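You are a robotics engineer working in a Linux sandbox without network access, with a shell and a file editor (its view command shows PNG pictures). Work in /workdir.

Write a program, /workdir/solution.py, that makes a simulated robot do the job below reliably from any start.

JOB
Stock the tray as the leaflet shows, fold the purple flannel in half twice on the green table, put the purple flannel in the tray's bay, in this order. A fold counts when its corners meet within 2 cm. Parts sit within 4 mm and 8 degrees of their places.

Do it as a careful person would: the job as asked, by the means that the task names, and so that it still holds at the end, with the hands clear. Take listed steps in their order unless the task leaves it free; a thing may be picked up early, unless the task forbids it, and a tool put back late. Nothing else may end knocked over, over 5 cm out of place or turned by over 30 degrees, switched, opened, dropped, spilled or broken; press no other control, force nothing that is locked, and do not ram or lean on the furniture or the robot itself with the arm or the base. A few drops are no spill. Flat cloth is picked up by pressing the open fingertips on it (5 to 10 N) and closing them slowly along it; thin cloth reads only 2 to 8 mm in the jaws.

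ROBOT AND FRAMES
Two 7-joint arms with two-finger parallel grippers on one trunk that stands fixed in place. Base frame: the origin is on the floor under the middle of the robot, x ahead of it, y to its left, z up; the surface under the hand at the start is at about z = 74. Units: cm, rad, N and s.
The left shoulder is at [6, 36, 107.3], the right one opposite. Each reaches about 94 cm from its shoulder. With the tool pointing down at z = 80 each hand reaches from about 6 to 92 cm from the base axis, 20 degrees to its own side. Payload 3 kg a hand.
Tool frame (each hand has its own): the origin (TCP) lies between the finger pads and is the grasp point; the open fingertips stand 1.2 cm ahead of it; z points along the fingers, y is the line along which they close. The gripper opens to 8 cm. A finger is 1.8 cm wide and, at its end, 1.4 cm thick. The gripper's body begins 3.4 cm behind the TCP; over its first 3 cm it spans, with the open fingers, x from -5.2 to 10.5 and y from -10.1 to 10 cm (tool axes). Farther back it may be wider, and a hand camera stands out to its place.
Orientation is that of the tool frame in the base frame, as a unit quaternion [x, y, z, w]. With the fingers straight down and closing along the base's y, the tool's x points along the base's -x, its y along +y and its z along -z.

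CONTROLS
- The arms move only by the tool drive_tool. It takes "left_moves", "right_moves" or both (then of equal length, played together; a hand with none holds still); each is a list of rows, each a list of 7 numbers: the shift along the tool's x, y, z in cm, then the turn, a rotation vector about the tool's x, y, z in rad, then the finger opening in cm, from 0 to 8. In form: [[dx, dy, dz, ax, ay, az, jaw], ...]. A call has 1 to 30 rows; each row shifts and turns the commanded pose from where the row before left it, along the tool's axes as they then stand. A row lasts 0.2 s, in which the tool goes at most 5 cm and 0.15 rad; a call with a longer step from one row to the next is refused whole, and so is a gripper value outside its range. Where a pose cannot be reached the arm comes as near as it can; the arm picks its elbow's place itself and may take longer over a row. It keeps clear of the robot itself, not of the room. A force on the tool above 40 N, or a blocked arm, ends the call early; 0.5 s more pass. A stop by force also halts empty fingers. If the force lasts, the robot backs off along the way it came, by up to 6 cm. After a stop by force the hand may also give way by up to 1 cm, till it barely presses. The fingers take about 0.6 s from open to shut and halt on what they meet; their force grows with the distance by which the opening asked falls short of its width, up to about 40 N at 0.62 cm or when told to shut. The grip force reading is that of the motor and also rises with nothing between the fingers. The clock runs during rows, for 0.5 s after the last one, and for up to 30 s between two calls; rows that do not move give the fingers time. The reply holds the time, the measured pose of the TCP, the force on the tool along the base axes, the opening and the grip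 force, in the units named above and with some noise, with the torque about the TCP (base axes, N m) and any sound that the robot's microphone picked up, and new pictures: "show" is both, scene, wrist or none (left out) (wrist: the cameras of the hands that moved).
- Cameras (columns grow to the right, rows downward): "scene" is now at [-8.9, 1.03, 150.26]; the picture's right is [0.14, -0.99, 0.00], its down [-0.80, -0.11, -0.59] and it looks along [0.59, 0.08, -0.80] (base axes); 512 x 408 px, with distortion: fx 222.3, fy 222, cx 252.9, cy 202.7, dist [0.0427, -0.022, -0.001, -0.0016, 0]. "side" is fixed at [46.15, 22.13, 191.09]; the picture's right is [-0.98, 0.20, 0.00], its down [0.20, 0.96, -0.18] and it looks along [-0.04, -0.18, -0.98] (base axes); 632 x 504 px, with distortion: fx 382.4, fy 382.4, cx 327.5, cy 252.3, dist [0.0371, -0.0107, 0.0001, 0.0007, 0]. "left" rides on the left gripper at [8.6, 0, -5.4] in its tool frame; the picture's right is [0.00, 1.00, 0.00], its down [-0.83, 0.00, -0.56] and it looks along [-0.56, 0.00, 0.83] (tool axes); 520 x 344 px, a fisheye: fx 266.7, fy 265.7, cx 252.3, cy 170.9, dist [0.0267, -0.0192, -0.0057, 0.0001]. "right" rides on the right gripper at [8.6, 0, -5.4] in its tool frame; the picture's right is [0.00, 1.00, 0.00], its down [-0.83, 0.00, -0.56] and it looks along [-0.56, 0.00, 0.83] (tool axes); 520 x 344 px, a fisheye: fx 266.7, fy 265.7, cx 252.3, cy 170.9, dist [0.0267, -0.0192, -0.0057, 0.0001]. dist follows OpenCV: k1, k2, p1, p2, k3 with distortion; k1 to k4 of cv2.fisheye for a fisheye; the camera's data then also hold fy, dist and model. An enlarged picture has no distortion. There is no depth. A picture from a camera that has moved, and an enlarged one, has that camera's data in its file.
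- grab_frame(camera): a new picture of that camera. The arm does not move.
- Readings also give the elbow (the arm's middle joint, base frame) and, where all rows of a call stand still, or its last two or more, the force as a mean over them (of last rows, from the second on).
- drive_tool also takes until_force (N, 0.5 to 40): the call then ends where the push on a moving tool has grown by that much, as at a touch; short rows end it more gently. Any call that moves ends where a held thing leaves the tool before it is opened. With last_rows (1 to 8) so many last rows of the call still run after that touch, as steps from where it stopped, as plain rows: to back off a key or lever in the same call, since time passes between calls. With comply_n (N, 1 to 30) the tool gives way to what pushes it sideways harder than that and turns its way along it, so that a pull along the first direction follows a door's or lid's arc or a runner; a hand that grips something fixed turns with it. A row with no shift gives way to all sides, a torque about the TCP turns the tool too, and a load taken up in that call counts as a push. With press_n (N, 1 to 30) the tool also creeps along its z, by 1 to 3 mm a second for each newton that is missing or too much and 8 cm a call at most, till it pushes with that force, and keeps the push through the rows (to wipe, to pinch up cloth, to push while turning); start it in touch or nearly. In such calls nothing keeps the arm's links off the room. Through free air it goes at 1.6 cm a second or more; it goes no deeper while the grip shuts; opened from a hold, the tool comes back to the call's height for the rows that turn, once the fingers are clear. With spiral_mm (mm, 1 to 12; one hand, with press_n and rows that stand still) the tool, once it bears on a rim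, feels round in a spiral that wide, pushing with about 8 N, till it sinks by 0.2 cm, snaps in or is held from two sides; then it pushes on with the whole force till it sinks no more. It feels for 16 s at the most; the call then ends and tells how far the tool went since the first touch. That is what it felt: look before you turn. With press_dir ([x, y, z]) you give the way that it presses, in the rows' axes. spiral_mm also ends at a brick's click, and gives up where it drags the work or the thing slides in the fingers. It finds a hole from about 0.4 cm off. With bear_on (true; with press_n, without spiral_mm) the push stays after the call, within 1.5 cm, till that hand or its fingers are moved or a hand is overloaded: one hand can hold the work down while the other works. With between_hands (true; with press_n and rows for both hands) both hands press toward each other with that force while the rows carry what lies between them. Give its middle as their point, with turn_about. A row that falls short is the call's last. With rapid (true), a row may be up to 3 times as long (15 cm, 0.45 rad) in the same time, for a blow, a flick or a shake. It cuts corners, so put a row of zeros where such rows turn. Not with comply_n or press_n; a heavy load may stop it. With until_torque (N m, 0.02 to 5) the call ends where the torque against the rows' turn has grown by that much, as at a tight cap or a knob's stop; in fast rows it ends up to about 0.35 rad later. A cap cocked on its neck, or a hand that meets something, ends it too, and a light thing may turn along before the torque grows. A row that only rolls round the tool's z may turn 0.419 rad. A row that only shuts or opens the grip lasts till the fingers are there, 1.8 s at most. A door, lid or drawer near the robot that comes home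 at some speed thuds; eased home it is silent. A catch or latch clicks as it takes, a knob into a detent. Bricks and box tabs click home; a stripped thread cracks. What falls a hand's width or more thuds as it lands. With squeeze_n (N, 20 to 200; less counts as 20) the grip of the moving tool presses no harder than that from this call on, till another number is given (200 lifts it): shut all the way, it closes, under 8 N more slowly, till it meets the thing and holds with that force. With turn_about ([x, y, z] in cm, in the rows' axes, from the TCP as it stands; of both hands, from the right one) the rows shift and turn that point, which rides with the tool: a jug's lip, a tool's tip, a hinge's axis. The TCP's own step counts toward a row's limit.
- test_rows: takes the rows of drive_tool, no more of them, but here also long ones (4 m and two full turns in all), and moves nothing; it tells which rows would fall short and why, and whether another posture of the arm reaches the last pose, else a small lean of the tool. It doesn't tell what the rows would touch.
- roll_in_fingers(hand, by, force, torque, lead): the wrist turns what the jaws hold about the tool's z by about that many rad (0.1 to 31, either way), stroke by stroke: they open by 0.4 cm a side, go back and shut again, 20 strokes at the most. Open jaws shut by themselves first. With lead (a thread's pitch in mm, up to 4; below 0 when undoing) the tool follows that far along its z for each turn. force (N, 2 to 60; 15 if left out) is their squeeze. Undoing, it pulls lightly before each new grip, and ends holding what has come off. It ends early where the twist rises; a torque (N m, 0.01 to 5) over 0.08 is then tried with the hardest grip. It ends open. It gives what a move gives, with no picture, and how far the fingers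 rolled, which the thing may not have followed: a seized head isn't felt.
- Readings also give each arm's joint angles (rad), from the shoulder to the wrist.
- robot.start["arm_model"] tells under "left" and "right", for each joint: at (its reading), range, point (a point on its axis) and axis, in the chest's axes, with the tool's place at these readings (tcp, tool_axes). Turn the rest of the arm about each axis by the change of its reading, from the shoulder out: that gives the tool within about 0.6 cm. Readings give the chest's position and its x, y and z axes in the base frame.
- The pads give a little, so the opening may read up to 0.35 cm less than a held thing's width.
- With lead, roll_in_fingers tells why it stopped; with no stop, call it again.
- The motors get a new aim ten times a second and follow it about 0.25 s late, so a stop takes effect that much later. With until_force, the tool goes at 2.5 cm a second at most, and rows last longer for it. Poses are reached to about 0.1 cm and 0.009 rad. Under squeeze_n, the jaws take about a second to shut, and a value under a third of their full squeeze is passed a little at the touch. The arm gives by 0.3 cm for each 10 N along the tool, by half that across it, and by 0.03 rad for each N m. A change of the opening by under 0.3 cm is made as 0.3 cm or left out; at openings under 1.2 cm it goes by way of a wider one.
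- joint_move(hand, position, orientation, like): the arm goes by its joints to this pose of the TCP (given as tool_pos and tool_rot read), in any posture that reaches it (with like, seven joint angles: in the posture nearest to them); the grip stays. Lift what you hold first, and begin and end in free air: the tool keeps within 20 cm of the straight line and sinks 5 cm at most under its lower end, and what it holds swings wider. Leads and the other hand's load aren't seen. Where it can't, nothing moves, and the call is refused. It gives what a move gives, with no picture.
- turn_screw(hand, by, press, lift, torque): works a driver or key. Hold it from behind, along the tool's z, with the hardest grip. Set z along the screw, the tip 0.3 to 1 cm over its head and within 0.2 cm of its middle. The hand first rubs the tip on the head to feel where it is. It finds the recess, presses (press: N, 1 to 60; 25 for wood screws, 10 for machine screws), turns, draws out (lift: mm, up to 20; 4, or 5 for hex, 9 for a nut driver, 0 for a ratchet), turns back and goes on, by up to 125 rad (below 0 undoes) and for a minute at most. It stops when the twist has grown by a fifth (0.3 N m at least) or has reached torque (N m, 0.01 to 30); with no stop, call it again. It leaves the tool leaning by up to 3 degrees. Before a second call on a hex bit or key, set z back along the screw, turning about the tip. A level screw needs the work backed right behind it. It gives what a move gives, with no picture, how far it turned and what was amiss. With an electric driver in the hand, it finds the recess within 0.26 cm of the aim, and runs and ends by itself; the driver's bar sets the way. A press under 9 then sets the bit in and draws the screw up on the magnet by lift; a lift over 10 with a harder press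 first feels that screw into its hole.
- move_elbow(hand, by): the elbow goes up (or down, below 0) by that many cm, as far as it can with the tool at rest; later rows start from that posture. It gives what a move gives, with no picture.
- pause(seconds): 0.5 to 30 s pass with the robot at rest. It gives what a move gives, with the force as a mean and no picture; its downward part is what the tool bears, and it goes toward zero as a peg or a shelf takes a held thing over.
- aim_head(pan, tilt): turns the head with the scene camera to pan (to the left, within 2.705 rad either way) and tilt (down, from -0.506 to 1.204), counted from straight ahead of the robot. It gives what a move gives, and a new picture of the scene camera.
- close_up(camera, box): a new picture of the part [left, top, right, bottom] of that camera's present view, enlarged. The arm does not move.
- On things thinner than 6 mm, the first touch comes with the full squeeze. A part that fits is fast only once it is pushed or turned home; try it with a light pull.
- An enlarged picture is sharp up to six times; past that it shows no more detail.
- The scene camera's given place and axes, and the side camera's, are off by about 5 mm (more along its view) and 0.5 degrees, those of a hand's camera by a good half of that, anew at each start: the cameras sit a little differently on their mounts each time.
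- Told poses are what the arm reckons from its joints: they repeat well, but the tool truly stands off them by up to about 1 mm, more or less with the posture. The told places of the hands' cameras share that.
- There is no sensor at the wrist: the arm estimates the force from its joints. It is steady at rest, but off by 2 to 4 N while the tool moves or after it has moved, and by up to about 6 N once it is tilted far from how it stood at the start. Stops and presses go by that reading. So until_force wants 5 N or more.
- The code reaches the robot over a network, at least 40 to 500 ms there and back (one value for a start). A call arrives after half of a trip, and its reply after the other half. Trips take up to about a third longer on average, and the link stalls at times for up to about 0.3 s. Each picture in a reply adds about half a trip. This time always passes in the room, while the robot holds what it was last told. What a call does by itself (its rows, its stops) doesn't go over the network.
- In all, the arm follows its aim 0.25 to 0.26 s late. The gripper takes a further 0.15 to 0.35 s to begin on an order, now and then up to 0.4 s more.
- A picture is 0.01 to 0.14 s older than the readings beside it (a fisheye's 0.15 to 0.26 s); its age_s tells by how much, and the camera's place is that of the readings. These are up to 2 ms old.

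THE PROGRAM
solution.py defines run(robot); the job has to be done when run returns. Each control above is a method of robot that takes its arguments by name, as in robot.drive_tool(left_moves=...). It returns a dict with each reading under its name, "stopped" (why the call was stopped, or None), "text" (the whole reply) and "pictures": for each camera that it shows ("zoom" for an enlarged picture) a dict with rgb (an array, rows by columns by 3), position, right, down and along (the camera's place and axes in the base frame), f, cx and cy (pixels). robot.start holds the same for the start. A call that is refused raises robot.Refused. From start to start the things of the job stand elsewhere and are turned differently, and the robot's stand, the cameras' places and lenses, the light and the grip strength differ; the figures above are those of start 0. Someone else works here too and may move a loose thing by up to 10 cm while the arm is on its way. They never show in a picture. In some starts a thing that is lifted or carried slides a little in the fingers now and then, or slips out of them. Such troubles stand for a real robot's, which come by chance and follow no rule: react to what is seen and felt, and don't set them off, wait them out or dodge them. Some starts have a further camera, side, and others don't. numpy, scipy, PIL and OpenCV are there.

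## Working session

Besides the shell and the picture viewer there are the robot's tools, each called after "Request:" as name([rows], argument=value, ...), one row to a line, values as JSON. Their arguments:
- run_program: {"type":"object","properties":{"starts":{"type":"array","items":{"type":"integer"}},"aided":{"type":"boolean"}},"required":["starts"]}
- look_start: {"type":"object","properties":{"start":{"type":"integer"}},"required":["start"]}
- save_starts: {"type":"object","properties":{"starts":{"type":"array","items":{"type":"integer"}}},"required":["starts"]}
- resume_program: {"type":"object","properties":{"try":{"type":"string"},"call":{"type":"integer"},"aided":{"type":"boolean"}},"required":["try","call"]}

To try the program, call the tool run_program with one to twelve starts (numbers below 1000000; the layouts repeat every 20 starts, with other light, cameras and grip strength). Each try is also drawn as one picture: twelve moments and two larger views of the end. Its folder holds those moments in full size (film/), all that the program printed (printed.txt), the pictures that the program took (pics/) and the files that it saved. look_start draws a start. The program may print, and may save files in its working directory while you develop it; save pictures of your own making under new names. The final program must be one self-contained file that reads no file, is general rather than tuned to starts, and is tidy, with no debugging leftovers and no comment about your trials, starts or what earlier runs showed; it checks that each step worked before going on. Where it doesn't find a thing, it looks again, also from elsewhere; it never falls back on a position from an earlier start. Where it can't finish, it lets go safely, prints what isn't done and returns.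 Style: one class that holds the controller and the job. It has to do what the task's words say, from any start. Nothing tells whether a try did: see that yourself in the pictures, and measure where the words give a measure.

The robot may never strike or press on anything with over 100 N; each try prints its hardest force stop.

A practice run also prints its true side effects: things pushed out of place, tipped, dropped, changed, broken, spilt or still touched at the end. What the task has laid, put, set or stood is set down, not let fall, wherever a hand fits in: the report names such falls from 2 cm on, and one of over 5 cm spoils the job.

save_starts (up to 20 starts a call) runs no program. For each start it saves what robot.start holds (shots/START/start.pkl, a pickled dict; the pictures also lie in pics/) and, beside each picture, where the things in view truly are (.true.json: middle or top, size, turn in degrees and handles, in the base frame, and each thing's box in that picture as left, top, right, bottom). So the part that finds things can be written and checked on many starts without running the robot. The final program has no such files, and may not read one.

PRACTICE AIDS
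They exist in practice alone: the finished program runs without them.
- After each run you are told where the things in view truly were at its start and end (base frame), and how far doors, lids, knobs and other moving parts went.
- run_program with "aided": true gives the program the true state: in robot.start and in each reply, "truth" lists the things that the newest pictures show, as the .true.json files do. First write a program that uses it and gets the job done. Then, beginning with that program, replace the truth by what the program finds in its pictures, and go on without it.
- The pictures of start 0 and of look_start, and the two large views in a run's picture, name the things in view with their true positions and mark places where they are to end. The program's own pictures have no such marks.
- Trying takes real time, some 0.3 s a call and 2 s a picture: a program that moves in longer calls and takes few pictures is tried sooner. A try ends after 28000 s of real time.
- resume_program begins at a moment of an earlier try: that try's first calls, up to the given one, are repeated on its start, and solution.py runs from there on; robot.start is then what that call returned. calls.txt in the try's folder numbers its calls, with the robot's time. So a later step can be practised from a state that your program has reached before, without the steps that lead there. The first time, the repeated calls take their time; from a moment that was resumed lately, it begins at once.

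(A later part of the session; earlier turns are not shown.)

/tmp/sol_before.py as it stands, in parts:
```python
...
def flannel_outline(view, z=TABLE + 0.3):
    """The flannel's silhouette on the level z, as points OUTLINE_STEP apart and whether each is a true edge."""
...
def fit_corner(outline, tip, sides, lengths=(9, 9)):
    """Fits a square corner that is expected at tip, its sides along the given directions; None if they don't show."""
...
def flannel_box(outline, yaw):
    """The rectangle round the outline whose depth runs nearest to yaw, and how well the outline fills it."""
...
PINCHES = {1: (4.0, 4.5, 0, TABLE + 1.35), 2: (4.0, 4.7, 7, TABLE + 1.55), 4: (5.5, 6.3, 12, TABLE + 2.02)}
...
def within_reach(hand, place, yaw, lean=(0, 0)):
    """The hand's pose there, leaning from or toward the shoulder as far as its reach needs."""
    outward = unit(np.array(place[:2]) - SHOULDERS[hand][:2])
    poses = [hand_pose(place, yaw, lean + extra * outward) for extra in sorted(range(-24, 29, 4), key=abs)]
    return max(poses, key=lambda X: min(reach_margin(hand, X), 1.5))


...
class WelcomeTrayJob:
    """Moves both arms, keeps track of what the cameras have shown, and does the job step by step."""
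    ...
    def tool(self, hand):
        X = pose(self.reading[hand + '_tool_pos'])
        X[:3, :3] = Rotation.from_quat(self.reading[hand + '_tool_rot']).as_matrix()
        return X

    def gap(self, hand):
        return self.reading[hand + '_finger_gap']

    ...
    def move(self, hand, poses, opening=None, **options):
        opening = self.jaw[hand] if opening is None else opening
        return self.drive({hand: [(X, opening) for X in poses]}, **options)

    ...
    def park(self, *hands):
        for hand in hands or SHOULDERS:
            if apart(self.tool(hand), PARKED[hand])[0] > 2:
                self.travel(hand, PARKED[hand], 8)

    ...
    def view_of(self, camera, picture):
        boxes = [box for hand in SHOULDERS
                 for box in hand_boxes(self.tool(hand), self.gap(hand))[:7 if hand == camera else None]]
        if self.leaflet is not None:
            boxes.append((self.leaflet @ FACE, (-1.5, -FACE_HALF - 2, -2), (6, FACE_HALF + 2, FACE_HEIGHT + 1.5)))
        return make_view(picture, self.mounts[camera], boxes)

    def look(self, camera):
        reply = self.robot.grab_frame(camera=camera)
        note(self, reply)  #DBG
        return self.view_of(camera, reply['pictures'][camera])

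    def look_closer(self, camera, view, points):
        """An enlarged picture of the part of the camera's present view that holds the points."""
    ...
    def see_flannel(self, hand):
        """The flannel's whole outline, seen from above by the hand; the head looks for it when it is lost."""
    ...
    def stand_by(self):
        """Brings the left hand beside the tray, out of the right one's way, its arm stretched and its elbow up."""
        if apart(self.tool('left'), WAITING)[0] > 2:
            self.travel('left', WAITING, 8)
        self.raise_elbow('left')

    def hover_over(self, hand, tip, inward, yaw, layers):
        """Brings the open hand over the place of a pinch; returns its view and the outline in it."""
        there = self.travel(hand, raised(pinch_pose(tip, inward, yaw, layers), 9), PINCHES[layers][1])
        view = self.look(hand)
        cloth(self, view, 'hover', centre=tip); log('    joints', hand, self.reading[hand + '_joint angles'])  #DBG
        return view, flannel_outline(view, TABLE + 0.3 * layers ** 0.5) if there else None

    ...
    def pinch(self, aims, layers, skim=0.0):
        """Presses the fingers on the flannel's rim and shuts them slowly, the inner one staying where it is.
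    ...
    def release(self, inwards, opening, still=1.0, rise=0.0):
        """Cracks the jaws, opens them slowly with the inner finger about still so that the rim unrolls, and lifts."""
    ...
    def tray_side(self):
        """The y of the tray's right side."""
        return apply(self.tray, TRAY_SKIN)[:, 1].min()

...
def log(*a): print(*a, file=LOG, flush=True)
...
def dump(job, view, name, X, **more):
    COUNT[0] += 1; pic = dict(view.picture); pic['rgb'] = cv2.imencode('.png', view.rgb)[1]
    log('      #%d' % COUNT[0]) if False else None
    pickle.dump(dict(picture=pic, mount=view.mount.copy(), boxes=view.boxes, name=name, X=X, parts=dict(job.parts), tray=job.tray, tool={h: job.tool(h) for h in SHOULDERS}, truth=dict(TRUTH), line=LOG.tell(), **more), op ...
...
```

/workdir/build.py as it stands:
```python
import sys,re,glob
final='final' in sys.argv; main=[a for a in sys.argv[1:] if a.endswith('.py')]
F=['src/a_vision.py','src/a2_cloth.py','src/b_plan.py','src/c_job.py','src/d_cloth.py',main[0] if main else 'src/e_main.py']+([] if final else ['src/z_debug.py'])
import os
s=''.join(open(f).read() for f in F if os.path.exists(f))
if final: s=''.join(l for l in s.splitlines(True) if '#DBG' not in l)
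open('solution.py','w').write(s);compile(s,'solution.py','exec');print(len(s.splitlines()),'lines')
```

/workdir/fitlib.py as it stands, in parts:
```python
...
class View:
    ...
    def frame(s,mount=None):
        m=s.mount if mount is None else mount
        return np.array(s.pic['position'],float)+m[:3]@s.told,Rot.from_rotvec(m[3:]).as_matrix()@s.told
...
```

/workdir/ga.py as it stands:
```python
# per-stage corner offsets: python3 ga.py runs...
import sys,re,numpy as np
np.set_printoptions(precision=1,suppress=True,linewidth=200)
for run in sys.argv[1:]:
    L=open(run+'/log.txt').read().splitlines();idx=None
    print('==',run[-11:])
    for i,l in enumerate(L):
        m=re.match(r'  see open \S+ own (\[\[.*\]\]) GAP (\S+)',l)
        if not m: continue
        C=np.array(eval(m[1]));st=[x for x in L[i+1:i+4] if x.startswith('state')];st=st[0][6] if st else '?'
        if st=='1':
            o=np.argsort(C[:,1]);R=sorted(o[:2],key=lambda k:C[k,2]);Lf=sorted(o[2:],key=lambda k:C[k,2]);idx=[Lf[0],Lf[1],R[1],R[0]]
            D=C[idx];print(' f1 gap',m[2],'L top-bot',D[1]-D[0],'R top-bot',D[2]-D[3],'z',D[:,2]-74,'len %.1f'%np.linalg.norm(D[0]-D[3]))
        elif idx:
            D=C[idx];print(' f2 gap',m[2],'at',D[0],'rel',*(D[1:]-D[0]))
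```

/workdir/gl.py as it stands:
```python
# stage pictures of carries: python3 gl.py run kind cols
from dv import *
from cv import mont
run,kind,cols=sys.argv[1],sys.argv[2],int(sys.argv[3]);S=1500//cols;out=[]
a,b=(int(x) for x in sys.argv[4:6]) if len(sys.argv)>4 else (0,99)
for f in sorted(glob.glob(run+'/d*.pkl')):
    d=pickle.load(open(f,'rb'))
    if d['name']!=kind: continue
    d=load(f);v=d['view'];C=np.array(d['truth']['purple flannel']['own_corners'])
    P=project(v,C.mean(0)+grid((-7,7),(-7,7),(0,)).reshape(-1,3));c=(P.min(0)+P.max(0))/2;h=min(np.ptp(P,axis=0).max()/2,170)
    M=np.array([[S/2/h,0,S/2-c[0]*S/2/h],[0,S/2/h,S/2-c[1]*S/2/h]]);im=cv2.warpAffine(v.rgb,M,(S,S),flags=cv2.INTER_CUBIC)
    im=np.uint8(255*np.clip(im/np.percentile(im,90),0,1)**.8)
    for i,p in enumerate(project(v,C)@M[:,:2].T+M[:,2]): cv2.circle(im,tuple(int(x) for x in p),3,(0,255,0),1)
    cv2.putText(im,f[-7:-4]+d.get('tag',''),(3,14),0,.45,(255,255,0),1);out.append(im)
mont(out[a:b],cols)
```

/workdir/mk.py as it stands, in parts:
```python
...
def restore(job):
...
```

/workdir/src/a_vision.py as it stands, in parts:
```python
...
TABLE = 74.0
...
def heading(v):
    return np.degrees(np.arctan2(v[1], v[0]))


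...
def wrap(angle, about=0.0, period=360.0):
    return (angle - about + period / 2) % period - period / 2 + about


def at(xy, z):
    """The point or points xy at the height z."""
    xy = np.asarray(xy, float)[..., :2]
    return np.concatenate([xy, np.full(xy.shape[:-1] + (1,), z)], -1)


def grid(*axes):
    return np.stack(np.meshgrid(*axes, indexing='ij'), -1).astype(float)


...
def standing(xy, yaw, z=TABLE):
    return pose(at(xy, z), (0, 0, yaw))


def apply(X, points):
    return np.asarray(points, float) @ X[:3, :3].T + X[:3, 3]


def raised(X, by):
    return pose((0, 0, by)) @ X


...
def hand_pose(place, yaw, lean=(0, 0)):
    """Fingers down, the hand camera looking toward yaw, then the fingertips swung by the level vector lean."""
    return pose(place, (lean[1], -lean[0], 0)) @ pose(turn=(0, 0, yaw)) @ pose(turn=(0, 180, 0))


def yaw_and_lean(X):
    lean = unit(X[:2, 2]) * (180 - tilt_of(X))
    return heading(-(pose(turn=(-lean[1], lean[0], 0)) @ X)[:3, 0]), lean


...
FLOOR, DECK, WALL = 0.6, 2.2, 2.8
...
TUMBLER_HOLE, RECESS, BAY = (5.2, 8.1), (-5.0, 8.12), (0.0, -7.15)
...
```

```bash
cd /workdir; python3 ga.py runs/030_* runs/026_* | cut -c1-130; grep -h "pinch 4" runs/030_*/log.txt | tr '\n' ';'
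```

```text
== 030_start74
== 030_start75
 f1 gap 2.64 L top-bot [0.9 0.4 1.6] R top-bot [1.3 2.3 0.5] z [0.3 1.9 0.8 0.3] len 29.7
 f2 gap 0.94 at [ 38.7 -11.8  74.3] rel [0.8 0.5 0.6] [0.4 0.6 2.4] [ 0.7 -0.1  2.5]
 f2 gap 1.58 at [51.  12.5 74.9] rel [0.4 0.7 0.1] [-0.9  1.3  1.1] [-0.5  0.6  1.8]
== 030_start76
 f1 gap 1.14 L top-bot [0.4 0.6 0.4] R top-bot [-0.3  1.1  0.5] z [0.6 1.  1.3 0.8] len 29.4
 f2 gap 0.81 at [36.3  2.1 74.4] rel [0.4 0.7 0.3] [0.  0.6 1.1] [0.3 0.2 1.9]
 f1 gap 2.41 L top-bot [0.9 1.4 0.6] R top-bot [ 1.8 -1.6  1.1] z [0.5 1.1 1.5 0.4] len 27.6
 f2 gap 2.64 at [37.8  5.6 74.4] rel [1.  1.4 0.7] [2.3 1.3 1.6] [0.4 0.9 1.9]
 f2 gap 1.80 at [43.5 27.6 75. ] rel [0.4 1.4 0.9] [1.  0.9 2.1] [-0.7  0.3  1.5]
== 030_start77
 f1 gap 0.85 L top-bot [0.4 0.  1.8] R top-bot [0.3 0.8 0.5] z [0.3 2.1 0.8 0.3] len 29.5
 f2 gap 1.12 at [38.7 -3.5 74.3] rel [0.1 0.1 0.6] [0.5 0.4 2.4] [ 0.3 -0.7  2.5]
 f1 gap 1.58 L top-bot [1.5 0.5 0.5] R top-bot [0.4 1.5 1.9] z [0.3 0.8 2.3 0.4] len 29.6
 f2 gap 1.48 at [39.  -0.6 74.3] rel [1.3 0.7 0.5] [0.5 0.7 0.8] [ 0.2 -0.1  2.8]
 f2 gap 4.03 at [52.2 19.3 75.3] rel [ 2.   3.5 -0.4] [1.4 3.7 0.1] [0.9 3.5 2.4]
== 030_start78
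 f1 gap 1.40 L top-bot [1.1 0.5 0.1] R top-bot [0.1 1.4 1.8] z [0.5 0.6 2.1 0.3] len 29.7
== 030_start79
 f1 gap 1.71 L top-bot [0.5 1.1 0.2] R top-bot [-0.2  1.7  1.6] z [0.7 0.9 2.2 0.6] len 29.3
 f1 gap 1.20 L top-bot [-1.2  0.1  1.2] R top-bot [-0.9  0.2  0.1] z [0.9 2.1 0.9 0.8] len 29.1
 f2 gap 1.64 at [39.6 -3.4 74.3] rel [-1.3  0.2  0.6] [-1.   1.3  1.8] [-0.4 -0.2  1.7]
 f2 gap 2.66 at [55.6 22.  74.9] rel [-1.3  1.2  0.9] [-1.5  2.2  2.3] [-1.   0.6  2.7]
 f2 gap 2.50 at [55.7 21.9 74.9] rel [-1.3  1.1  0.7] [-1.5  2.   2.2] [-1.   0.5  2.5]
== 030_start80
 f1 gap 1.93 L top-bot [1.8 0.7 0.7] R top-bot [0.9 1.2 0.7] z [0.3 1.  1.  0.3] len 28.1
== 030_start81
 f1 gap 1.28 L top-bot [-0.1 -0.2  1.5] R top-bot [ 0.8 -1.   0.1] z [0.3 1.8 0.4 0.3] len 28.6
 f1 gap 1.14 L top-bot [0.  0.5 0.5] R top-bot [0.3 1.1 0.1] z [1.1 1.6 0.9 0.8] len 29.3
 f2 gap 1.49 at [48.5  1.8 74.3] rel [0.  0.5 0.4] [0.5 1.4 2. ] [0.  0.2 2. ]
 f2 gap 1.73 at [64.5 27.5 74.9] rel [-1.3  0.   0.2] [-1.4  0.9  1.2] [-1.7 -0.3  1.4]
== 030_start82
 f1 gap 1.12 L top-bot [ 0.4 -0.2  2. ] R top-bot [0.2 1.1 0.5] z [0.3 2.3 0.8 0.3] len 29.8
 f2 gap 1.10 at [38.4  1.5 74.3] rel [0.  0.  0.7] [0.4 0.3 2.4] [ 0.3 -0.8  2.5]
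 f1 gap 1.30 L top-bot [1.1 0.7 0.3] R top-bot [ 0.5 -1.2  0.2] z [0.3 0.6 1.6 1.4] len 27.9
 f2 gap 1.39 at [39.3  4.  74.3] rel [0.9 0.7 0.2] [0.  0.1 1.7] [-0.4  0.2  1.2]
 f2 gap 1.66 at [53.5 27.4 74.9] rel [0.5 1.  0.1] [-0.6  0.3  1.4] [-1.   0.3  0.8]
== 030_start83
 f1 gap 1.49 L top-bot [0.6 0.8 0.1] R top-bot [ 1.  -1.1  0.5] z [0.7 0.8 0.8 0.3] len 28.2
 f2 gap 1.53 at [36.4  8.2 74.5] rel [0.5 0.8 0.2] [1.3 0.8 1.6] [0.3 1.1 1.8]
 f2 gap 1.58 at [49.8 32.9 74.9] rel [0.  0.5 0.5] [0.1 0.  1.7] [-1.4  0.5  1.5]
== 030_start84
 f1 gap 1.97 L top-bot [0.9 0.8 0. ] R top-bot [-1.   1.7  0.3] z [0.3 0.3 0.6 0.3] len 29.6
 f1 gap 1.75 L top-bot [0.9 0.9 0.3] R top-bot [-0.7  1.6  1.2] z [0.3 0.6 1.5 0.3] len 29.6
 f2 gap 1.96 at [36.7 10.4 74.3] rel [0.8 1.  0. ] [1.2 1.2 1.5] [1.9 0.5 2.3]
 f2 gap 1.25 at [48.4 32.8 74.9] rel [0.5 0.8 0. ] [0.6 1.1 1.5] [0.7 0.8 2.8]
== 030_start85
 f1 gap 1.55 L top-bot [0.2 0.9 0.9] R top-bot [-0.4  1.5  1.6] z [0.3 1.2 1.9 0.3] len 29.0
 f2 gap 1.73 at [36.2 -3.2 74.3] rel [0.1 0.9 0.6] [-0.3  0.3  1.1] [ 0.4 -0.8  2.9]
== 026_start62
 f1 gap 0.82 L top-bot [ 0.5 -0.5  2. ] R top-bot [0.2 0.8 0.5] z [0.3 2.3 0.8 0.3] len 29.7
 f2 gap 1.57 at [38.4  1.6 74.3] rel [ 0.  -0.2  0.6] [0.7 1.2 2.2] [0.3 0.1 2.4]
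 f2 gap 1.57 at [38.4  1.6 74.3] rel [ 0.  -0.2  0.6] [0.7 1.2 2.2] [0.3 0.1 2.4]
 f2 gap 1.84 at [41.   0.6 74.3] rel [0.2 0.1 0.6] [0.7 1.3 2.1] [-0.2 -0.3  2.3]
 f2 gap 1.62 at [43.1  2.2 74.3] rel [0.3 0.1 0.5] [0.7 1.4 1.3] [ 0.1 -0.1  1.8]
 f2 gap 2.91 at [38.9 -0.1 74.3] rel [1.7 0.8 0.5] [2.2 1.9 1.5] [1.8 0.  1.8]
 f2 gap 2.64 at [41.   2.  74.3] rel [1.1 0.5 0.6] [2.1 1.6 1.5] [1.7 0.2 1.9]
 f2 gap 2.64 at [39.9  3.  74.3] rel [1.1 0.5 0.6] [2.1 1.6 1.5] [1.6 0.2 1.9]
 f2 gap 1.43 at [54.4 27.6 74.9] rel [0.4 0.5 0.5] [0.7 1.2 1.3] [ 0.4 -0.2  1.8]
== 026_start63
 f1 gap 1.12 L top-bot [0.  0.3 0.6] R top-bot [0.5 1.  0.5] z [0.3 0.9 0.8 0.3] len 29.4
 f2 gap 1.30 at [38.4  7.5 74.3] rel [-0.1  0.4  0.5] [0.  1.3 2.5] [0.6 0.5 2.2]
 f2 gap 1.30 at [38.4  7.5 74.3] rel [-0.1  0.4  0.5] [0.  1.3 2.5] [0.6 0.5 2.2]
 f2 gap 1.63 at [40.3  6.9 74.3] rel [-0.8  0.5  0.3] [-0.8  1.3  1.4] [0.3 0.1 2.1]
 f2 gap 1.56 at [40.2  7.2 74.3] rel [-1.1  0.5  0.2] [-1.1  1.1  1.1] [-0.2 -0.1  2. ]
 f2 gap 1.78 at [41.4  7.4 74.3] rel [-1.2  0.6  0. ] [-1.4  1.1  1. ] [-1.1 -0.2  2. ]
 f2 gap 2.97 at [39.3  5.5 74.3] rel [-1.   2.1  0. ] [-2.1  2.1  0.5] [-0.6  1.7  1.7]
 f2 gap 2.97 at [38.1  4.8 74.3] rel [-1.   2.1  0. ] [-2.1  2.1  0.5] [-0.6  1.7  1.7]
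 f2 gap 2.78 at [50.5 31.8 74.9] rel [-0.9  1.6  0. ] [-2.4  1.4  0.5] [-1.   1.1  1.9]
== 026_start64
 f1 gap 0.41 L top-bot [0.2 0.  1.9] R top-bot [-0.1  0.4  1. ] z [0.3 2.2 1.3 0.3] len 29.6
 f2 gap 1.84 at [37.4  6.8 74.3] rel [-0.1  0.2  0.6] [-0.7  1.7  0.6] [-0.6  0.4  2.1]
 f2 gap 1.84 at [37.4  6.8 74.3] rel [-0.1  0.2  0.6] [-0.7  1.7  0.6] [-0.6  0.4  2.1]
 f2 gap 1.99 at [38.9  5.2 74.3] rel [0.  0.4 1.4] [-0.6  1.9  1.9] [-0.4  0.4  2.8]
 f2 gap 2.60 at [39.   5.  74.3] rel [0.5 1.  0.5] [-0.1  2.6  0.3] [0.1 1.6 1.5]
 f2 gap 3.41 at [39.1  5.5 74.3] rel [0.5 1.7 0.2] [0.2 3.4 0.1] [-0.2  2.1  1.3]
 f2 gap 2.83 at [39.1  4.  74.3] rel [0.3 1.5 0.3] [-0.4  2.8  0.3] [-0.4  1.6  1.3]
 f2 gap 2.71 at [40.5  4.2 74.3] rel [0.5 1.3 0.2] [-0.2  2.7  0.1] [-0.4  1.4  1.2]
 f2 gap 3.07 at [49.3 29.7 74.9] rel [-0.2  1.4  1. ] [-1.   2.9  0.9] [-0.9  1.6  2.4]
== 026_start65
 f1 gap 1.06 L top-bot [0.3 0.2 0.5] R top-bot [-0.7  0.8  0.4] z [0.3 0.8 0.7 0.3] len 29.5
 f2 gap 1.30 at [37.  -2.  74.3] rel [0.2 0.2 0.5] [0.4 0.6 1.7] [ 0.9 -0.6  2.8]
 f2 gap 1.30 at [37.  -2.  74.3] rel [0.2 0.2 0.5] [0.4 0.6 1.7] [ 0.9 -0.6  2.8]
 f2 gap 1.70 at [39.3 -4.  74.3] rel [-1.   1.2  1. ] [-0.4  1.4  2.7] [-0.5 -0.3  3.3]
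 f2 gap 2.69 at [37.5 -2.6 74.3] rel [ 0.8 -0.9  0.6] [ 1.1 -0.5  1.5] [ 1.  -2.5  2.5]
 f2 gap 2.69 at [35.8 -4.5 74.3] rel [ 1.4 -0.3  0.6] [1.6 0.1 1.5] [ 1.9 -1.9  2.3]
 f2 gap 2.44 at [38.8 -2.3 76. ] rel [ 1.  -0.4  0.8] [1.5 0.  1.9] [ 1.4 -2.   2.9]
 f2 gap 2.25 at [38.7 -0.3 75.2] rel [ 0.8 -0.5  0.8] [ 1.1 -0.2  1.9] [ 0.8 -2.1  2.9]
 f2 gap 3.76 at [46.8 22.1 76.2] rel [ 2.7  1.3 -0.3] [3.3 1.8 0.5] [3.6 0.3 2.5]
== 026_start66
 f1 gap 0.85 L top-bot [ 0.  -0.1  1.8] R top-bot [-0.6  0.6  0.3] z [0.3 2.1 0.6 0.3] len 29.6
 f2 gap 2.20 at [39.6  7.  74.3] rel [-0.2 -0.1  0.6] [-0.2  2.1  1.3] [0.5 0.6 1.8]
 f2 gap 2.20 at [39.6  7.  74.3] rel [-0.2 -0.1  0.6] [-0.2  2.1  1.3] [0.5 0.6 1.8]
 f2 gap 3.28 at [39.1  4.6 74.3] rel [2.2 0.6 0.6] [2.  2.6 1.3] [2.  0.8 2. ]
 f2 gap 3.33 at [42.5  7.3 74.3] rel [2.  0.  0.5] [2.8 1.8 1. ] [2.  0.3 1.7]
 f2 gap 3.41 at [42.   5.8 74.3] rel [ 0.2 -1.   0.6] [0.4 2.4 0.6] [-0.3  0.8  1.6]
 f2 gap 12.18 at [43.3 -6.  74.3] rel [-3.3  8.7  0.2] [-3.4 11.7  0.7] [-3.7 10.1  1.4]
 f2 gap 12.18 at [44.2 -7.2 74.4] rel [-3.7  8.6  0.1] [-4.  11.5  0.6] [-4.2 10.   1.2]
 f2 gap 23.66 at [58.2  9.5 74.4] rel [-3.9 20.5  0.7] [-4.1 23.3  0.6] [-4.2 21.6  1.9]
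== 026_start67
 f1 gap 1.49 L top-bot [0.6 1.  0. ] R top-bot [-0.5  1.4  0.5] z [0.3 0.3 0.8 0.3] len 29.3
 f2 gap 1.12 at [40.2  5.7 74.3] rel [0.5 1.  0. ] [0.  0.7 2.3] [0.9 0.3 3.3]
 f2 gap 1.12 at [40.2  5.7 74.3] rel [0.5 1.  0. ] [0.  0.7 2.3] [0.9 0.3 3.3]
 f2 gap 1.50 at [41.   1.3 74.3] rel [1.1 0.5 0.5] [-0.1  1.4  1.1] [1.  1.  2.8]
 f2 gap 1.22 at [43.6  1.6 74.3] rel [0.3 0.3 0.5] [-0.5  1.1  0.8] [0.2 1.2 2.9]
 f2 gap 5.66 at [38.3 -3.  74.4] rel [ 3.8  4.2 -0.1] [ 1.4  4.7 -0.1] [1.9 4.8 1.8]
 f2 gap 7.76 at [38.5 -3.6 74.4] rel [ 5.   5.2 -0.1] [ 3.7  6.  -0.1] [4.8 6.1 2.1]
 f2 gap 7.68 at [37.7 -5.  74.4] rel [ 4.8  5.5 -0.1] [ 3.4  6.3 -0.1] [4.4 6.3 2.1]
 f2 gap 21.56 at [55.2  6.6 74.9] rel [ 0.3 -0.6 -0.6] [ 1.4 18.1  0. ] [ 2.9 20.8  0.8]
== 026_start68
 f1 gap 1.35 L top-bot [0.3 0.  0.5] R top-bot [-0.9  1.   0.2] z [0.3 0.8 0.6 0.4] len 29.7
 f2 gap 1.20 at [40.4 -6.4 74.3] rel [0.2 0.  0.5] [-0.3  0.6  2.7] [ 0.5 -0.3  3. ]
 f2 gap 1.20 at [40.4 -6.4 74.3] rel [0.2 0.  0.5] [-0.3  0.6  2.7] [ 0.5 -0.3  3. ]
 f2 gap 2.06 at [39.6 -9.8 74.3] rel [0.2 1.3 0. ] [-0.2  1.8  1.4] [0.8 0.  2.3]
 f2 gap 1.90 at [41.4 -9.2 74.3] rel [-0.2  1.3  0.1] [-0.1  1.9  1.3] [1.  0.4 3. ]
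 f2 gap 7.53 at [ 39.6 -13.7  74.3] rel [3.8 5.3 0. ] [2.2 7.2 0.7] [2.7 5.3 2.1]
 f2 gap 11.55 at [ 40.6 -18.3  74.3] rel [ 1.9 10.7  0. ] [ 2.4 11.3  0.5] [2.8 9.5 2.6]
 f2 gap 11.55 at [ 40.6 -18.3  74.3] rel [ 1.9 10.7  0. ] [ 2.4 11.3  0.5] [2.8 9.5 2.6]
 f2 gap 11.55 at [ 40.6 -18.3  74.3] rel [ 1.9 10.7  0. ] [ 2.4 11.3  0.5] [2.8 9.5 2.6]
== 026_start69
== 026_start70
 f1 gap 2.90 L top-bot [-2.9  0.1  2.1] R top-bot [-2.1  1.1  2.8] z [0.3 2.4 3.1 0.3] len 29.5
== 026_start71
 f1 gap 1.12 L top-bot [ 1.  -0.5  1.7] R top-bot [0.6 0.5 0.5] z [0.3 2.  0.8 0.3] len 29.7
 f2 gap 2.31 at [43.6 -8.7 74.3] rel [ 0.6 -0.3  0.6] [0.8 2.  1.9] [-0.1  0.1  1.8]
 f2 gap 2.31 at [43.6 -8.7 74.3] rel [ 0.6 -0.3  0.6] [0.8 2.  1.9] [-0.1  0.1  1.8]
 f2 gap 2.38 at [46.9 -8.4 74.3] rel [ 0.  -0.5  0.6] [0.6 1.8 1.8] [-0.4  0.3  2. ]
 f2 gap 2.90 at [44.1 -9.7 74.3] rel [ 1.9 -0.1  0.7] [2.1 2.  2. ] [ 1.  -0.1  2. ]
 f2 gap 4.66 at [ 45.3 -12.2  74.3] rel [1.5 1.4 0.4] [1.8 4.3 1.1] [1.  3.8 1.5]
 f2 gap 9.02 at [ 45.4 -16.5  74.3] rel [2.3 5.9 0.1] [2.  8.8 1.3] [1.5 8.4 1.9]
 f2 gap 9.01 at [ 45.5 -18.   74.3] rel [1.7 6.1 0. ] [1.4 8.9 0.4] [1.  8.5 0.9]
 f2 gap 25.16 at [62.3 -6.8 74.3] rel [-1.1 22.7  1.8] [-1.3 24.9  1.3] [-1.7 25.1  2.6]
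== 026_start72
 f1 gap 1.24 L top-bot [-0.7 -0.7  0.2] R top-bot [0.3 1.2 1.4] z [0.6 0.8 1.7 0.3] len 30.1
 f2 gap 1.90 at [39.6 -4.9 74.4] rel [-0.7 -0.7  0. ] [-0.1  1.1  0.1] [-0.7  0.1  2.9]
 f2 gap 1.90 at [39.6 -4.9 74.4] rel [-0.7 -0.7  0. ] [-0.1  1.1  0.1] [-0.7  0.1  2.9]
 f2 gap 1.53 at [42.7 -8.1 74.7] rel [ 0.2 -0.3 -0.4] [0.5 1.2 0.4] [0.1 0.3 2.7]
 f2 gap 1.51 at [41.4 -7.9 74.7] rel [ 0.5  0.3 -0.4] [0.2 1.5 0.3] [-0.3  0.7  2. ]
 f2 gap 5.40 at [41.4 -6.3 74.3] rel [-2.9 -3.2  0. ] [0.5 1.  0.1] [0.4 0.1 1.6]
 f2 gap 4.30 at [43.5 -7.8 74.3] rel [-2.  -2.6  0.1] [0.5 0.9 0.1] [0.7 0.3 1.8]
 f2 gap 4.38 at [42.2 -8.5 74.3] rel [-2.  -2.7  0. ] [0.5 0.9 0.2] [0.6 0.2 1.7]
 f2 gap 4.25 at [55.6 17.4 74.9] rel [-1.8 -3.   0. ] [0.3 0.7 0.2] [0.4 0.2 2.1]
== 026_start73
 f1 gap 0.42 L top-bot [-0.3 -0.1  0.5] R top-bot [-0.3  0.3  0.4] z [1.1 1.6 1.2 0.8] len 29.3
 f2 gap 2.02 at [36.9 -2.7 74.3] rel [-0.4 -0.1  0.5] [0.3 1.8 1.5] [0.2 0.3 2. ]
 f2 gap 2.02 at [36.9 -2.7 74.3] rel [-0.4 -0.1  0.5] [0.3 1.8 1.5] [0.2 0.3 2. ]
 f2 gap 4.20 at [39.  -6.1 74.3] rel [0.3 2.5 0. ] [0.1 4.2 0.7] [-0.4  3.1  1.3]
 f2 gap 3.51 at [38.5 -5.2 74.3] rel [0.5 1.6 0.3] [0.2 3.5 0.9] [-0.6  2.4  1.5]
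 f2 gap 3.76 at [41.6 -4.5 74.3] rel [-0.4  1.3  0.1] [-2.4  2.9  0.4] [-2.9  2.   0.8]
 f2 gap 2.91 at [40.4 -4.  74.3] rel [0.2 0.9 0.4] [-0.8  2.8  1.2] [-2.   1.2  1.6]
 f2 gap 2.91 at [41.9 -3.8 74.3] rel [0.2 0.9 0.4] [-0.8  2.8  1.1] [-2.   1.3  1.5]
 f2 gap 25.15 at [50.3 -2.1 74.4] rel [-5.7 21.8  0.5] [-5.7 24.5  0.5] [-6.8 22.   1.2]
    pinch 4 1.25 11.2 z2.37;    pinch 4 1.36 8.3 z2.29;    pinch 4 1.32 12.6 z2.41;    pinch 4 1.26 7.9 z2.20;    pinch 4 1.41 10.9 z2.40;    pinch 4 1.24 13.1 z2.37;    pinch 4 1.47 10.7 z2.28;    pinch 4 1.27 9.2 z2.17;
```

```bash
cd /workdir; cat > m_cre.py <<'E'

    def truth(self, tag, hand):
        X = self.tool(hand)
        view = self.look(hand); dump(self, view, 'hand', None, tag=tag)
        if tag not in ('before', 'after'):
            view = self.look_closer('scene', self.view_of('scene', self.scene.picture), at(TRUTH['purple flannel']['centre'], TABLE + 4) + grid((-12, 12), (-12, 12), (-4, 4)).reshape(-1, 3))
            dump(self, view, 'side', None, tag=tag)
        C = np.array(TRUTH['purple flannel']['own_corners'])
        if self.o is None: self.o = np.argsort(C[:, 2])
        C = C[self.o]; R = standing((0, 0), self.fold_yaw)[:3, :3]
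        log('  %-6s G%.2f' % (tag, norm(C[:, None, :2] - C[None, :, :2], axis=-1).max()), C[0] - (0, 0, TABLE), *((C[1:] - C[0]) @ R).round(1), 'gap', self.gap(hand), 'z%.2f' % (X[2, 3] - TABLE), self.reading[hand + '_ft_force'][2])

    def crease_pinch(self, hand, yaw, bite=5.5, roll=12, off=0):
        outline = self.see_flannel(hand); box = flannel_box(outline, self.fold_yaw); along, across = box.axes; self.fold_yaw = heading(along)
        log('CARRY', hand, box.size, 'fill %.2f' % box.fill, bite, roll, off); self.truth('before', hand)
        PINCHES[4] = (bite, bite + 0.8, roll, TABLE + 1.37 + np.sin(np.radians(roll)) * (bite + 0.8) / 2)
        corner = box.middle - box.size[0] / 2 * along - box.size[1] / 2 * across
        view, outline = self.hover_over(hand, corner + (7.5 + off) * along, across, yaw, 4)
        corner = fit_corner(flannel_outline(view, TABLE + 1.2), corner, (along, across), (12, 12)) if False else corner
        ok = self.pinch({hand: SimpleNamespace(tip=corner + (7.5 + off) * along, inward=across, view=view, yaw=yaw)}, 4)
        self.truth('shut', hand)
        return across

    def do(self):
        restore(self); self.folds = 2; self.o = None; self.scene = self.look('scene')
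        self.look('right'); self.flannel = np.array(TRUTH['purple flannel']['centre'][:2])
        self.stand_by()
        inward = self.crease_pinch('right', 0); X = self.tool('right'); p, yaw = X[:3, 3].copy(), yaw_and_lean(X)[0]
        self.move('right', [raised(X, 1), hand_pose(p + at(-3 * inward, 4.5), yaw, 12 * inward), hand_pose(p + at(-8 * inward, 4.5), yaw, 12 * inward)], step=1.5, rest=2); self.truth('drag', 'right')
        self.move('right', [hand_pose(p + at(-13 * inward, 0.7), yaw, 12 * inward)], step=1.5, rest=2); self.truth('down', 'right')
        self.release({'right': inward}, 6.5, still=0.7, rise=1.2); self.truth('after', 'right')
        self.flannel = np.array(TRUTH['purple flannel']['centre'][:2])

        inward = self.crease_pinch('right', 0); X = self.tool('right'); p, yaw = X[:3, 3].copy(), yaw_and_lean(X)[0]
        self.move('right', [raised(X, 1), hand_pose(p + at(2 * inward, 6), yaw), hand_pose(p + at(6 * inward, 14), yaw)], step=1.5, rest=2); self.truth('hang', 'right')
        q = np.array([self.tray[0, 3] - 3, -30, TABLE])
        self.move('right', [hand_pose(q + (0, 0, 16), yaw + 90), hand_pose(q + (0, 0, 16), 180)], step=2, rest=4); self.fold_yaw = 180
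        self.move('right', [hand_pose(q + (0, 0, 14), 180), hand_pose(q + (0, 5, 11), 180), hand_pose(q + (0, 12, 7), 180, (0, -8))], step=1.5, rest=2); self.truth('drag', 'right')
        self.move('right', [hand_pose(q + (0, 19, 3), 180, (0, -12))], step=1.5, rest=2); self.truth('down', 'right')
        self.release({'right': np.array([0, -1.0])}, 6.5, still=0.7, rise=1.2); self.truth('after', 'right')
        self.flannel = np.array(TRUTH['purple flannel']['centre'][:2]); self.park('right')

        inward = self.crease_pinch('left', 0); X = self.tool('left'); p, yaw = X[:3, 3].copy(), yaw_and_lean(X)[0]
        b = apply(self.tray, at(BAY, 0)); ty = heading(self.tray[:, 0])
        self.move('left', [raised(X, 1), hand_pose(p + at(-3 * inward, 4.5), yaw, 12 * inward), hand_pose(b + (0, -13, 6.8), ty, (0, -8)), hand_pose(b + (0, -4, 6.8), ty, (0, -8))], step=1.5, rest=2); self.truth('drag', 'left')
        self.move('left', [hand_pose(b + (0, 2.5, 6), ty, (0, -4)), hand_pose(b + (0, 4, 3.7), ty, (0, 0))], step=1.5, rest=2); self.truth('down', 'left')
        self.release({'left': np.array([0, -1.0])}, 6.5, still=0.7, rise=1.8); self.truth('after', 'left')
        self.flannel = b[:2]; self.see_flannel('left')


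def run(robot):
    WelcomeTrayJob(robot).do()
E
python3 mk.py m_cre.py runs/030_start77 runs/030_start83
```

```text
1979 lines
```

Request:
resume_program(try="030_start77", call=244, aided=true)

```text
start 77: the program ran to its end; ended at 601 s after 69 calls; force stops 0; side effects: none; picture: runs/036_start77/film.png
truly, at the start (base frame, cm): little green bottle middle [51.0, 51.1, 78.0], turned 87.0 degrees; little pink bottle middle [61.5, -8.4, 78.0], turned -116.0 degrees; little black bottle middle [44.9, 22.3, 78.0], turned 69.0 degrees; little yellow bottle middle [42.5, 50.9, 78.0], turned 15.0 degrees; blue tumbler middle [48.5, -20.8, 78.0], turned 77.0 degrees; soap dish middle [42.4, 10.2, 75.0], turned -164.0 degrees; guest soap middle [38.8, 0.3, 75.2], turned 16.0 degrees; purple flannel middle [52.8, -32.1, 75.7], its own corners [[47.9, -29.3, 74.3], [48.2, -45.4, 74.4], [54.5, -42.1, 74.8], [62.6, -22.4, 74.3]], 38% lying open; green table top [73.4, -5.0, 74.0], turned -90.0 degrees; tray's bay top [60.4, 14.8, 74.6], turned -90.0 degrees; welcome tray middle [60.4, 22.0, 75.4], turned -90.0 degrees; leaflet middle [94.4, 21.7, 87.3], turned -97.0 degrees
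truly, at the end (base frame, cm): little green bottle middle [68.6, 37.1, 78.6], turned -90.0 degrees; little pink bottle middle [63.2, 37.2, 78.6], turned -93.0 degrees; little black bottle middle [57.8, 37.2, 78.6], turned -89.0 degrees; little yellow bottle middle [52.4, 37.1, 78.6], turned -89.0 degrees; blue tumbler middle [65.6, 30.2, 78.6], turned 137.0 degrees; soap dish middle [55.5, 30.1, 75.6], turned -89.0 degrees; guest soap middle [55.5, 30.1, 76.3], turned 90.0 degrees; purple flannel middle [60.4, 15.7, 76.0], its own corners [[67.7, 11.6, 77.0], [66.9, 9.8, 77.3], [67.9, 9.1, 75.8], [66.8, 6.5, 74.9]], 27% lying open; green table top [73.4, -5.0, 74.0], turned -90.0 degrees; tray's bay top [60.4, 14.8, 74.6], turned -90.0 degrees; welcome tray middle [60.4, 22.0, 75.4], turned -90.0 degrees; leaflet middle [94.4, 21.7, 87.3], turned -97.0 degrees
```

```bash
cd /workdir; cut -c1-150 runs/036_start77/log.txt | grep -v "joints\|hover\|see open"; python3 gl.py runs/036_start77 hand 6; cp v/a.png v/b.png;  python3 gl.py runs/036_start77 side 5
```

```text
RESTORE runs/030_start77 0.05
CARRY right [15.32 16.23] fill 0.96 5.5 12 0
  before G1.12 [38.7 -3.5  0.3] [0.1 0.1 0.6] [0.5 0.4 2.4] [ 0.3 -0.7  2.5] gap 8.0 z35.43 0.6
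    changed 0.01
    press 3.6 z2.13
    pinch 4 1.12 9.0 z2.18
  shut   G1.20 [38.7 -3.8  0.3] [0.  0.1 0.6] [0.3 0.4 2.4] [ 0.2 -0.8  2.5] gap 1.12 z2.18 9.0
  drag   G1.22 [ 38.8 -12.6   0.3] [0.  0.1 0.6] [0.4 0.3 2.5] [ 0.2 -0.9  2.4] gap 1.06 z6.37 -1.1
  down   G1.63 [ 39.  -15.7   0.3] [0.1 0.1 0.9] [ 0.6 -0.2  2.6] [ 0.4 -1.5  2.4] gap 1.06 z2.98 2.5
  after  G1.61 [ 39.  -15.5   0.3] [0.1 0.1 0.8] [ 0.5 -0.1  2.5] [ 0.3 -1.5  2.4] gap 6.5 z13.11 -0.1
CARRY right [15.28 15.93] fill 0.94 5.5 12 0
  before G1.61 [ 39.  -15.5   0.3] [0.1 0.1 0.8] [ 0.5 -0.1  2.5] [ 0.3 -1.5  2.4] gap 8.0 z35.50 -0.2
    changed 0.02
    press 5.4 z2.13
    pinch 4 1.51 8.5 z2.25
  shut   G1.71 [ 39.1 -15.1   0.3] [0.  0.1 0.9] [ 0.4 -0.2  2.4] [ 0.2 -1.6  2.3] gap 1.51 z2.25 8.5
  hang   G4.60 [ 43.4 -22.8   0.3] [-1.5  2.3  1.6] [-1.8  3.3  2.7] [-3.2  3.3  4.9] gap 1.41 z15.91 -0.4
  drag   G1.91 [ 63.  -27.8   0.4] [-0.9  0.2  0.7] [-0.9 -0.5  2.2] [-1.3 -1.4  2.4] gap 1.26 z7.02 -0.4
  down   G2.55 [ 62.8 -23.6   0.4] [-0.9  0.1  0.7] [-0.7 -0.9  2.3] [-1.1 -2.3  2.2] gap 1.27 z3.07 1.0
  after  G2.56 [ 62.8 -23.6   0.4] [-1.   0.1  0.7] [-0.8 -0.8  2.2] [-1.3 -2.2  2.1] gap 6.53 z13.22 -0.5
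CARRY left [15.19 15.3 ] fill 0.92 5.5 12 0
  before G2.56 [ 62.8 -23.6   0.4] [-1.   0.   0.7] [-0.7 -0.9  2.2] [-1.1 -2.3  2.1] gap 8.0 z34.88 0.8
    changed 0.02
    press 4.0 z2.21
    pinch 4 1.29 9.8 z2.31
  shut   G2.56 [ 62.2 -24.3   0.4] [-1.   0.   0.7] [-0.7 -1.   2.3] [-1.1 -2.3  2.1] gap 1.29 z2.31 9.8
  drag   G3.88 [66.9  0.6  0.3] [-1.  -1.5  3.8] [ 0.  -2.4  5.5] [-0.5 -3.9  5.2] gap 1.2 z6.36 0.6
  down   G4.84 [66.8  6.6  0.9] [-0.9 -2.6  0.9] [ 0.3 -3.3  2.5] [-0.2 -4.8  2.3] gap 1.2 z3.79 1.3
  after  G5.18 [66.8  6.5  0.9] [-0.9 -2.7  0.9] [ 0.2 -3.3  2.4] [-0.5 -5.2  2.1] gap 6.53 z14.52 1.3
```

View /workdir/v/b.png

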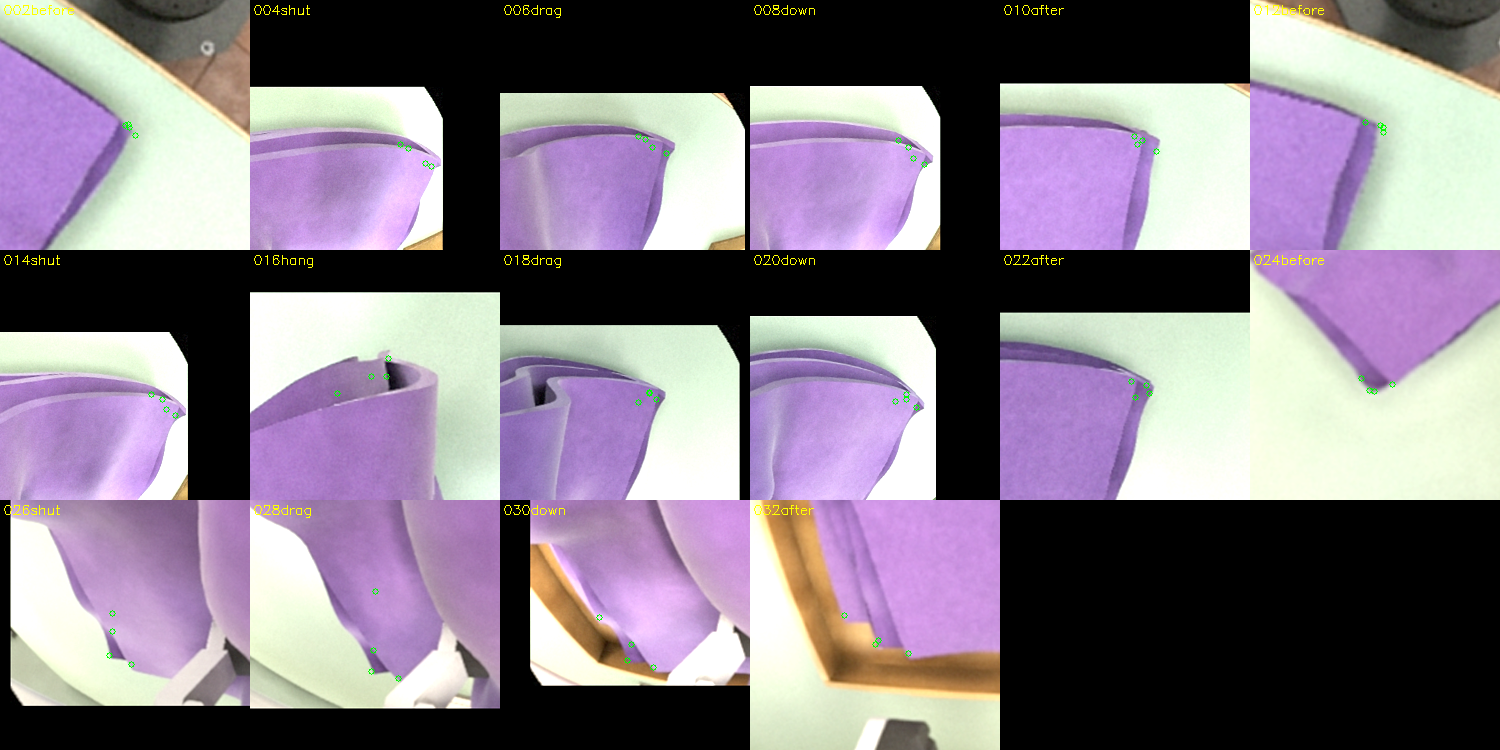

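```bash
cd /workdir; python3 - <<'E'
s=open('m_cre.py').read()
s=s[:s.index('    def crease_pinch')]+'''    def crease_carry(self, crease, bay, path, bite=5.5, roll=12, off=0, hand='left'):
        outline = self.see_flannel(hand); box = flannel_box(outline, self.fold_yaw); along, across = box.axes; self.fold_yaw = heading(along)
        log('CARRY', crease, bay, box.size, 'fill %.2f' % box.fill, bite, roll, off, path); self.truth('before', hand)
        PINCHES[4] = (bite, bite + 0.8, roll, TABLE + 1.37 + np.sin(np.radians(roll)) * (bite + 0.8) / 2)
        way = np.array([0, 1.0]) if crease == 2 else np.array([-1.0, 0]); side = np.array([-1.0, 0]) if crease == 2 else np.array([0, 1.0])
        inward = way @ box.axes; tip = box.middle + (-way * box.size / 2 + off * side) @ box.axes
        yaw = wrap(heading(inward) + 90, -50, 180)
        view, outline = self.hover_over(hand, tip, inward, yaw, 4)
        if not self.pinch({hand: SimpleNamespace(tip=tip, inward=inward, view=view, yaw=yaw)}, 4): return
        self.truth('shut', hand)
        start, packet = self.tool(hand), standing(box.middle, heading(along))
        goal = self.tray @ standing(BAY, 0, FLOOR) if bay else standing(self.home, 0)
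        held, yaw = apply(inv(packet), start[:3, 3])[:2], yaw_and_lean(inv(packet) @ start)[0]
        def over(frame, ahead, z, lean):
            return within_reach(hand, apply(frame, at(held + ahead * way, z)), heading(frame[:, 0]) + yaw, lean * frame[:2, :2] @ way)
        self.move(hand, [raised(start, 2), over(packet, 2, 8, 6), over(packet, 8, 15, 0), over(packet, 10, 21, 0)], step=2, rest=2); self.truth('hang', hand)
        self.fold_yaw = heading(goal[:, 0])
        self.move(hand, [over(goal, path[0][0], 21, path[0][2])], step=2, rest=4)
        self.move(hand, [over(goal, *stage) for stage in path[:-2]], step=1.5, rest=2); self.truth('drag', hand)
        self.move(hand, [over(goal, *stage) for stage in path[-2:]], step=1.5, rest=2); self.truth('down', hand)
        self.release({hand: goal[:2, :2] @ way}, bite + 1, still=0.7, rise=1.2); self.truth('after', hand)
        self.flannel = goal[:2, 3]

    def do(self):
        restore(self); self.folds = 2; self.o = None; self.scene = self.look('scene')
        self.look('right'); self.flannel = np.array(TRUTH['purple flannel']['centre'][:2]); self.park('right'); self.home = np.array([46, self.tray_side() - 13])
        path = [(13, 17.5, 0), (10, 15, 0), (4, 11.5, 0), (0.5, 7.5, 0), (0, 5.5, 0), (0.3, 4, 0)]
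        self.crease_carry(2, True, path)
        self.crease_carry(1, False, path)
        self.crease_carry(1, True, path)
        self.crease_carry(2, False, path)
        self.see_flannel('left')


def run(robot):
    WelcomeTrayJob(robot).do()
'''
open('m_cre.py','w').write(s)
E
python3 mk.py m_cre.py runs/030_start77 runs/030_start83
```

```text
1975 lines
```

Request:
resume_program(try="030_start77", call=244, aided=true)

```text
start 77: the program ran to its end; ended at 650 s after 102 calls; force stops 6, the hardest at 50 N; side effects: none; picture: runs/037_start77/film.png
truly, at the start (base frame, cm): little green bottle middle [51.0, 51.1, 78.0], turned 87.0 degrees; little pink bottle middle [61.5, -8.4, 78.0], turned -116.0 degrees; little black bottle middle [44.9, 22.3, 78.0], turned 69.0 degrees; little yellow bottle middle [42.5, 50.9, 78.0], turned 15.0 degrees; blue tumbler middle [48.5, -20.8, 78.0], turned 77.0 degrees; soap dish middle [42.4, 10.2, 75.0], turned -164.0 degrees; guest soap middle [38.8, 0.3, 75.2], turned 16.0 degrees; purple flannel middle [52.8, -32.1, 75.7], its own corners [[47.9, -29.3, 74.3], [48.2, -45.4, 74.4], [54.5, -42.1, 74.8], [62.6, -22.4, 74.3]], 38% lying open; green table top [73.4, -5.0, 74.0], turned -90.0 degrees; tray's bay top [60.4, 14.8, 74.6], turned -90.0 degrees; welcome tray middle [60.4, 22.0, 75.4], turned -90.0 degrees; leaflet middle [94.4, 21.7, 87.3], turned -97.0 degrees
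truly, at the end (base frame, cm): little green bottle middle [68.3, 37.4, 78.6], turned -95.0 degrees; little pink bottle middle [62.9, 37.9, 78.6], turned -98.0 degrees; little black bottle middle [57.6, 38.5, 78.6], turned -94.0 degrees; little yellow bottle middle [52.2, 38.9, 78.6], turned -94.0 degrees; blue tumbler middle [64.7, 30.8, 78.6], turned 131.0 degrees; soap dish middle [54.6, 31.6, 75.6], turned -95.0 degrees; guest soap middle [54.8, 31.2, 76.3], turned 85.0 degrees; purple flannel middle [58.2, 15.0, 76.1], its own corners [[52.4, 22.1, 77.3], [53.3, 23.4, 77.3], [52.7, 23.2, 75.5], [54.4, 20.9, 75.1]], 25% lying open; green table top [73.4, -5.0, 74.0], turned -90.0 degrees; tray's bay top [58.1, 15.9, 74.6], turned -95.0 degrees
```

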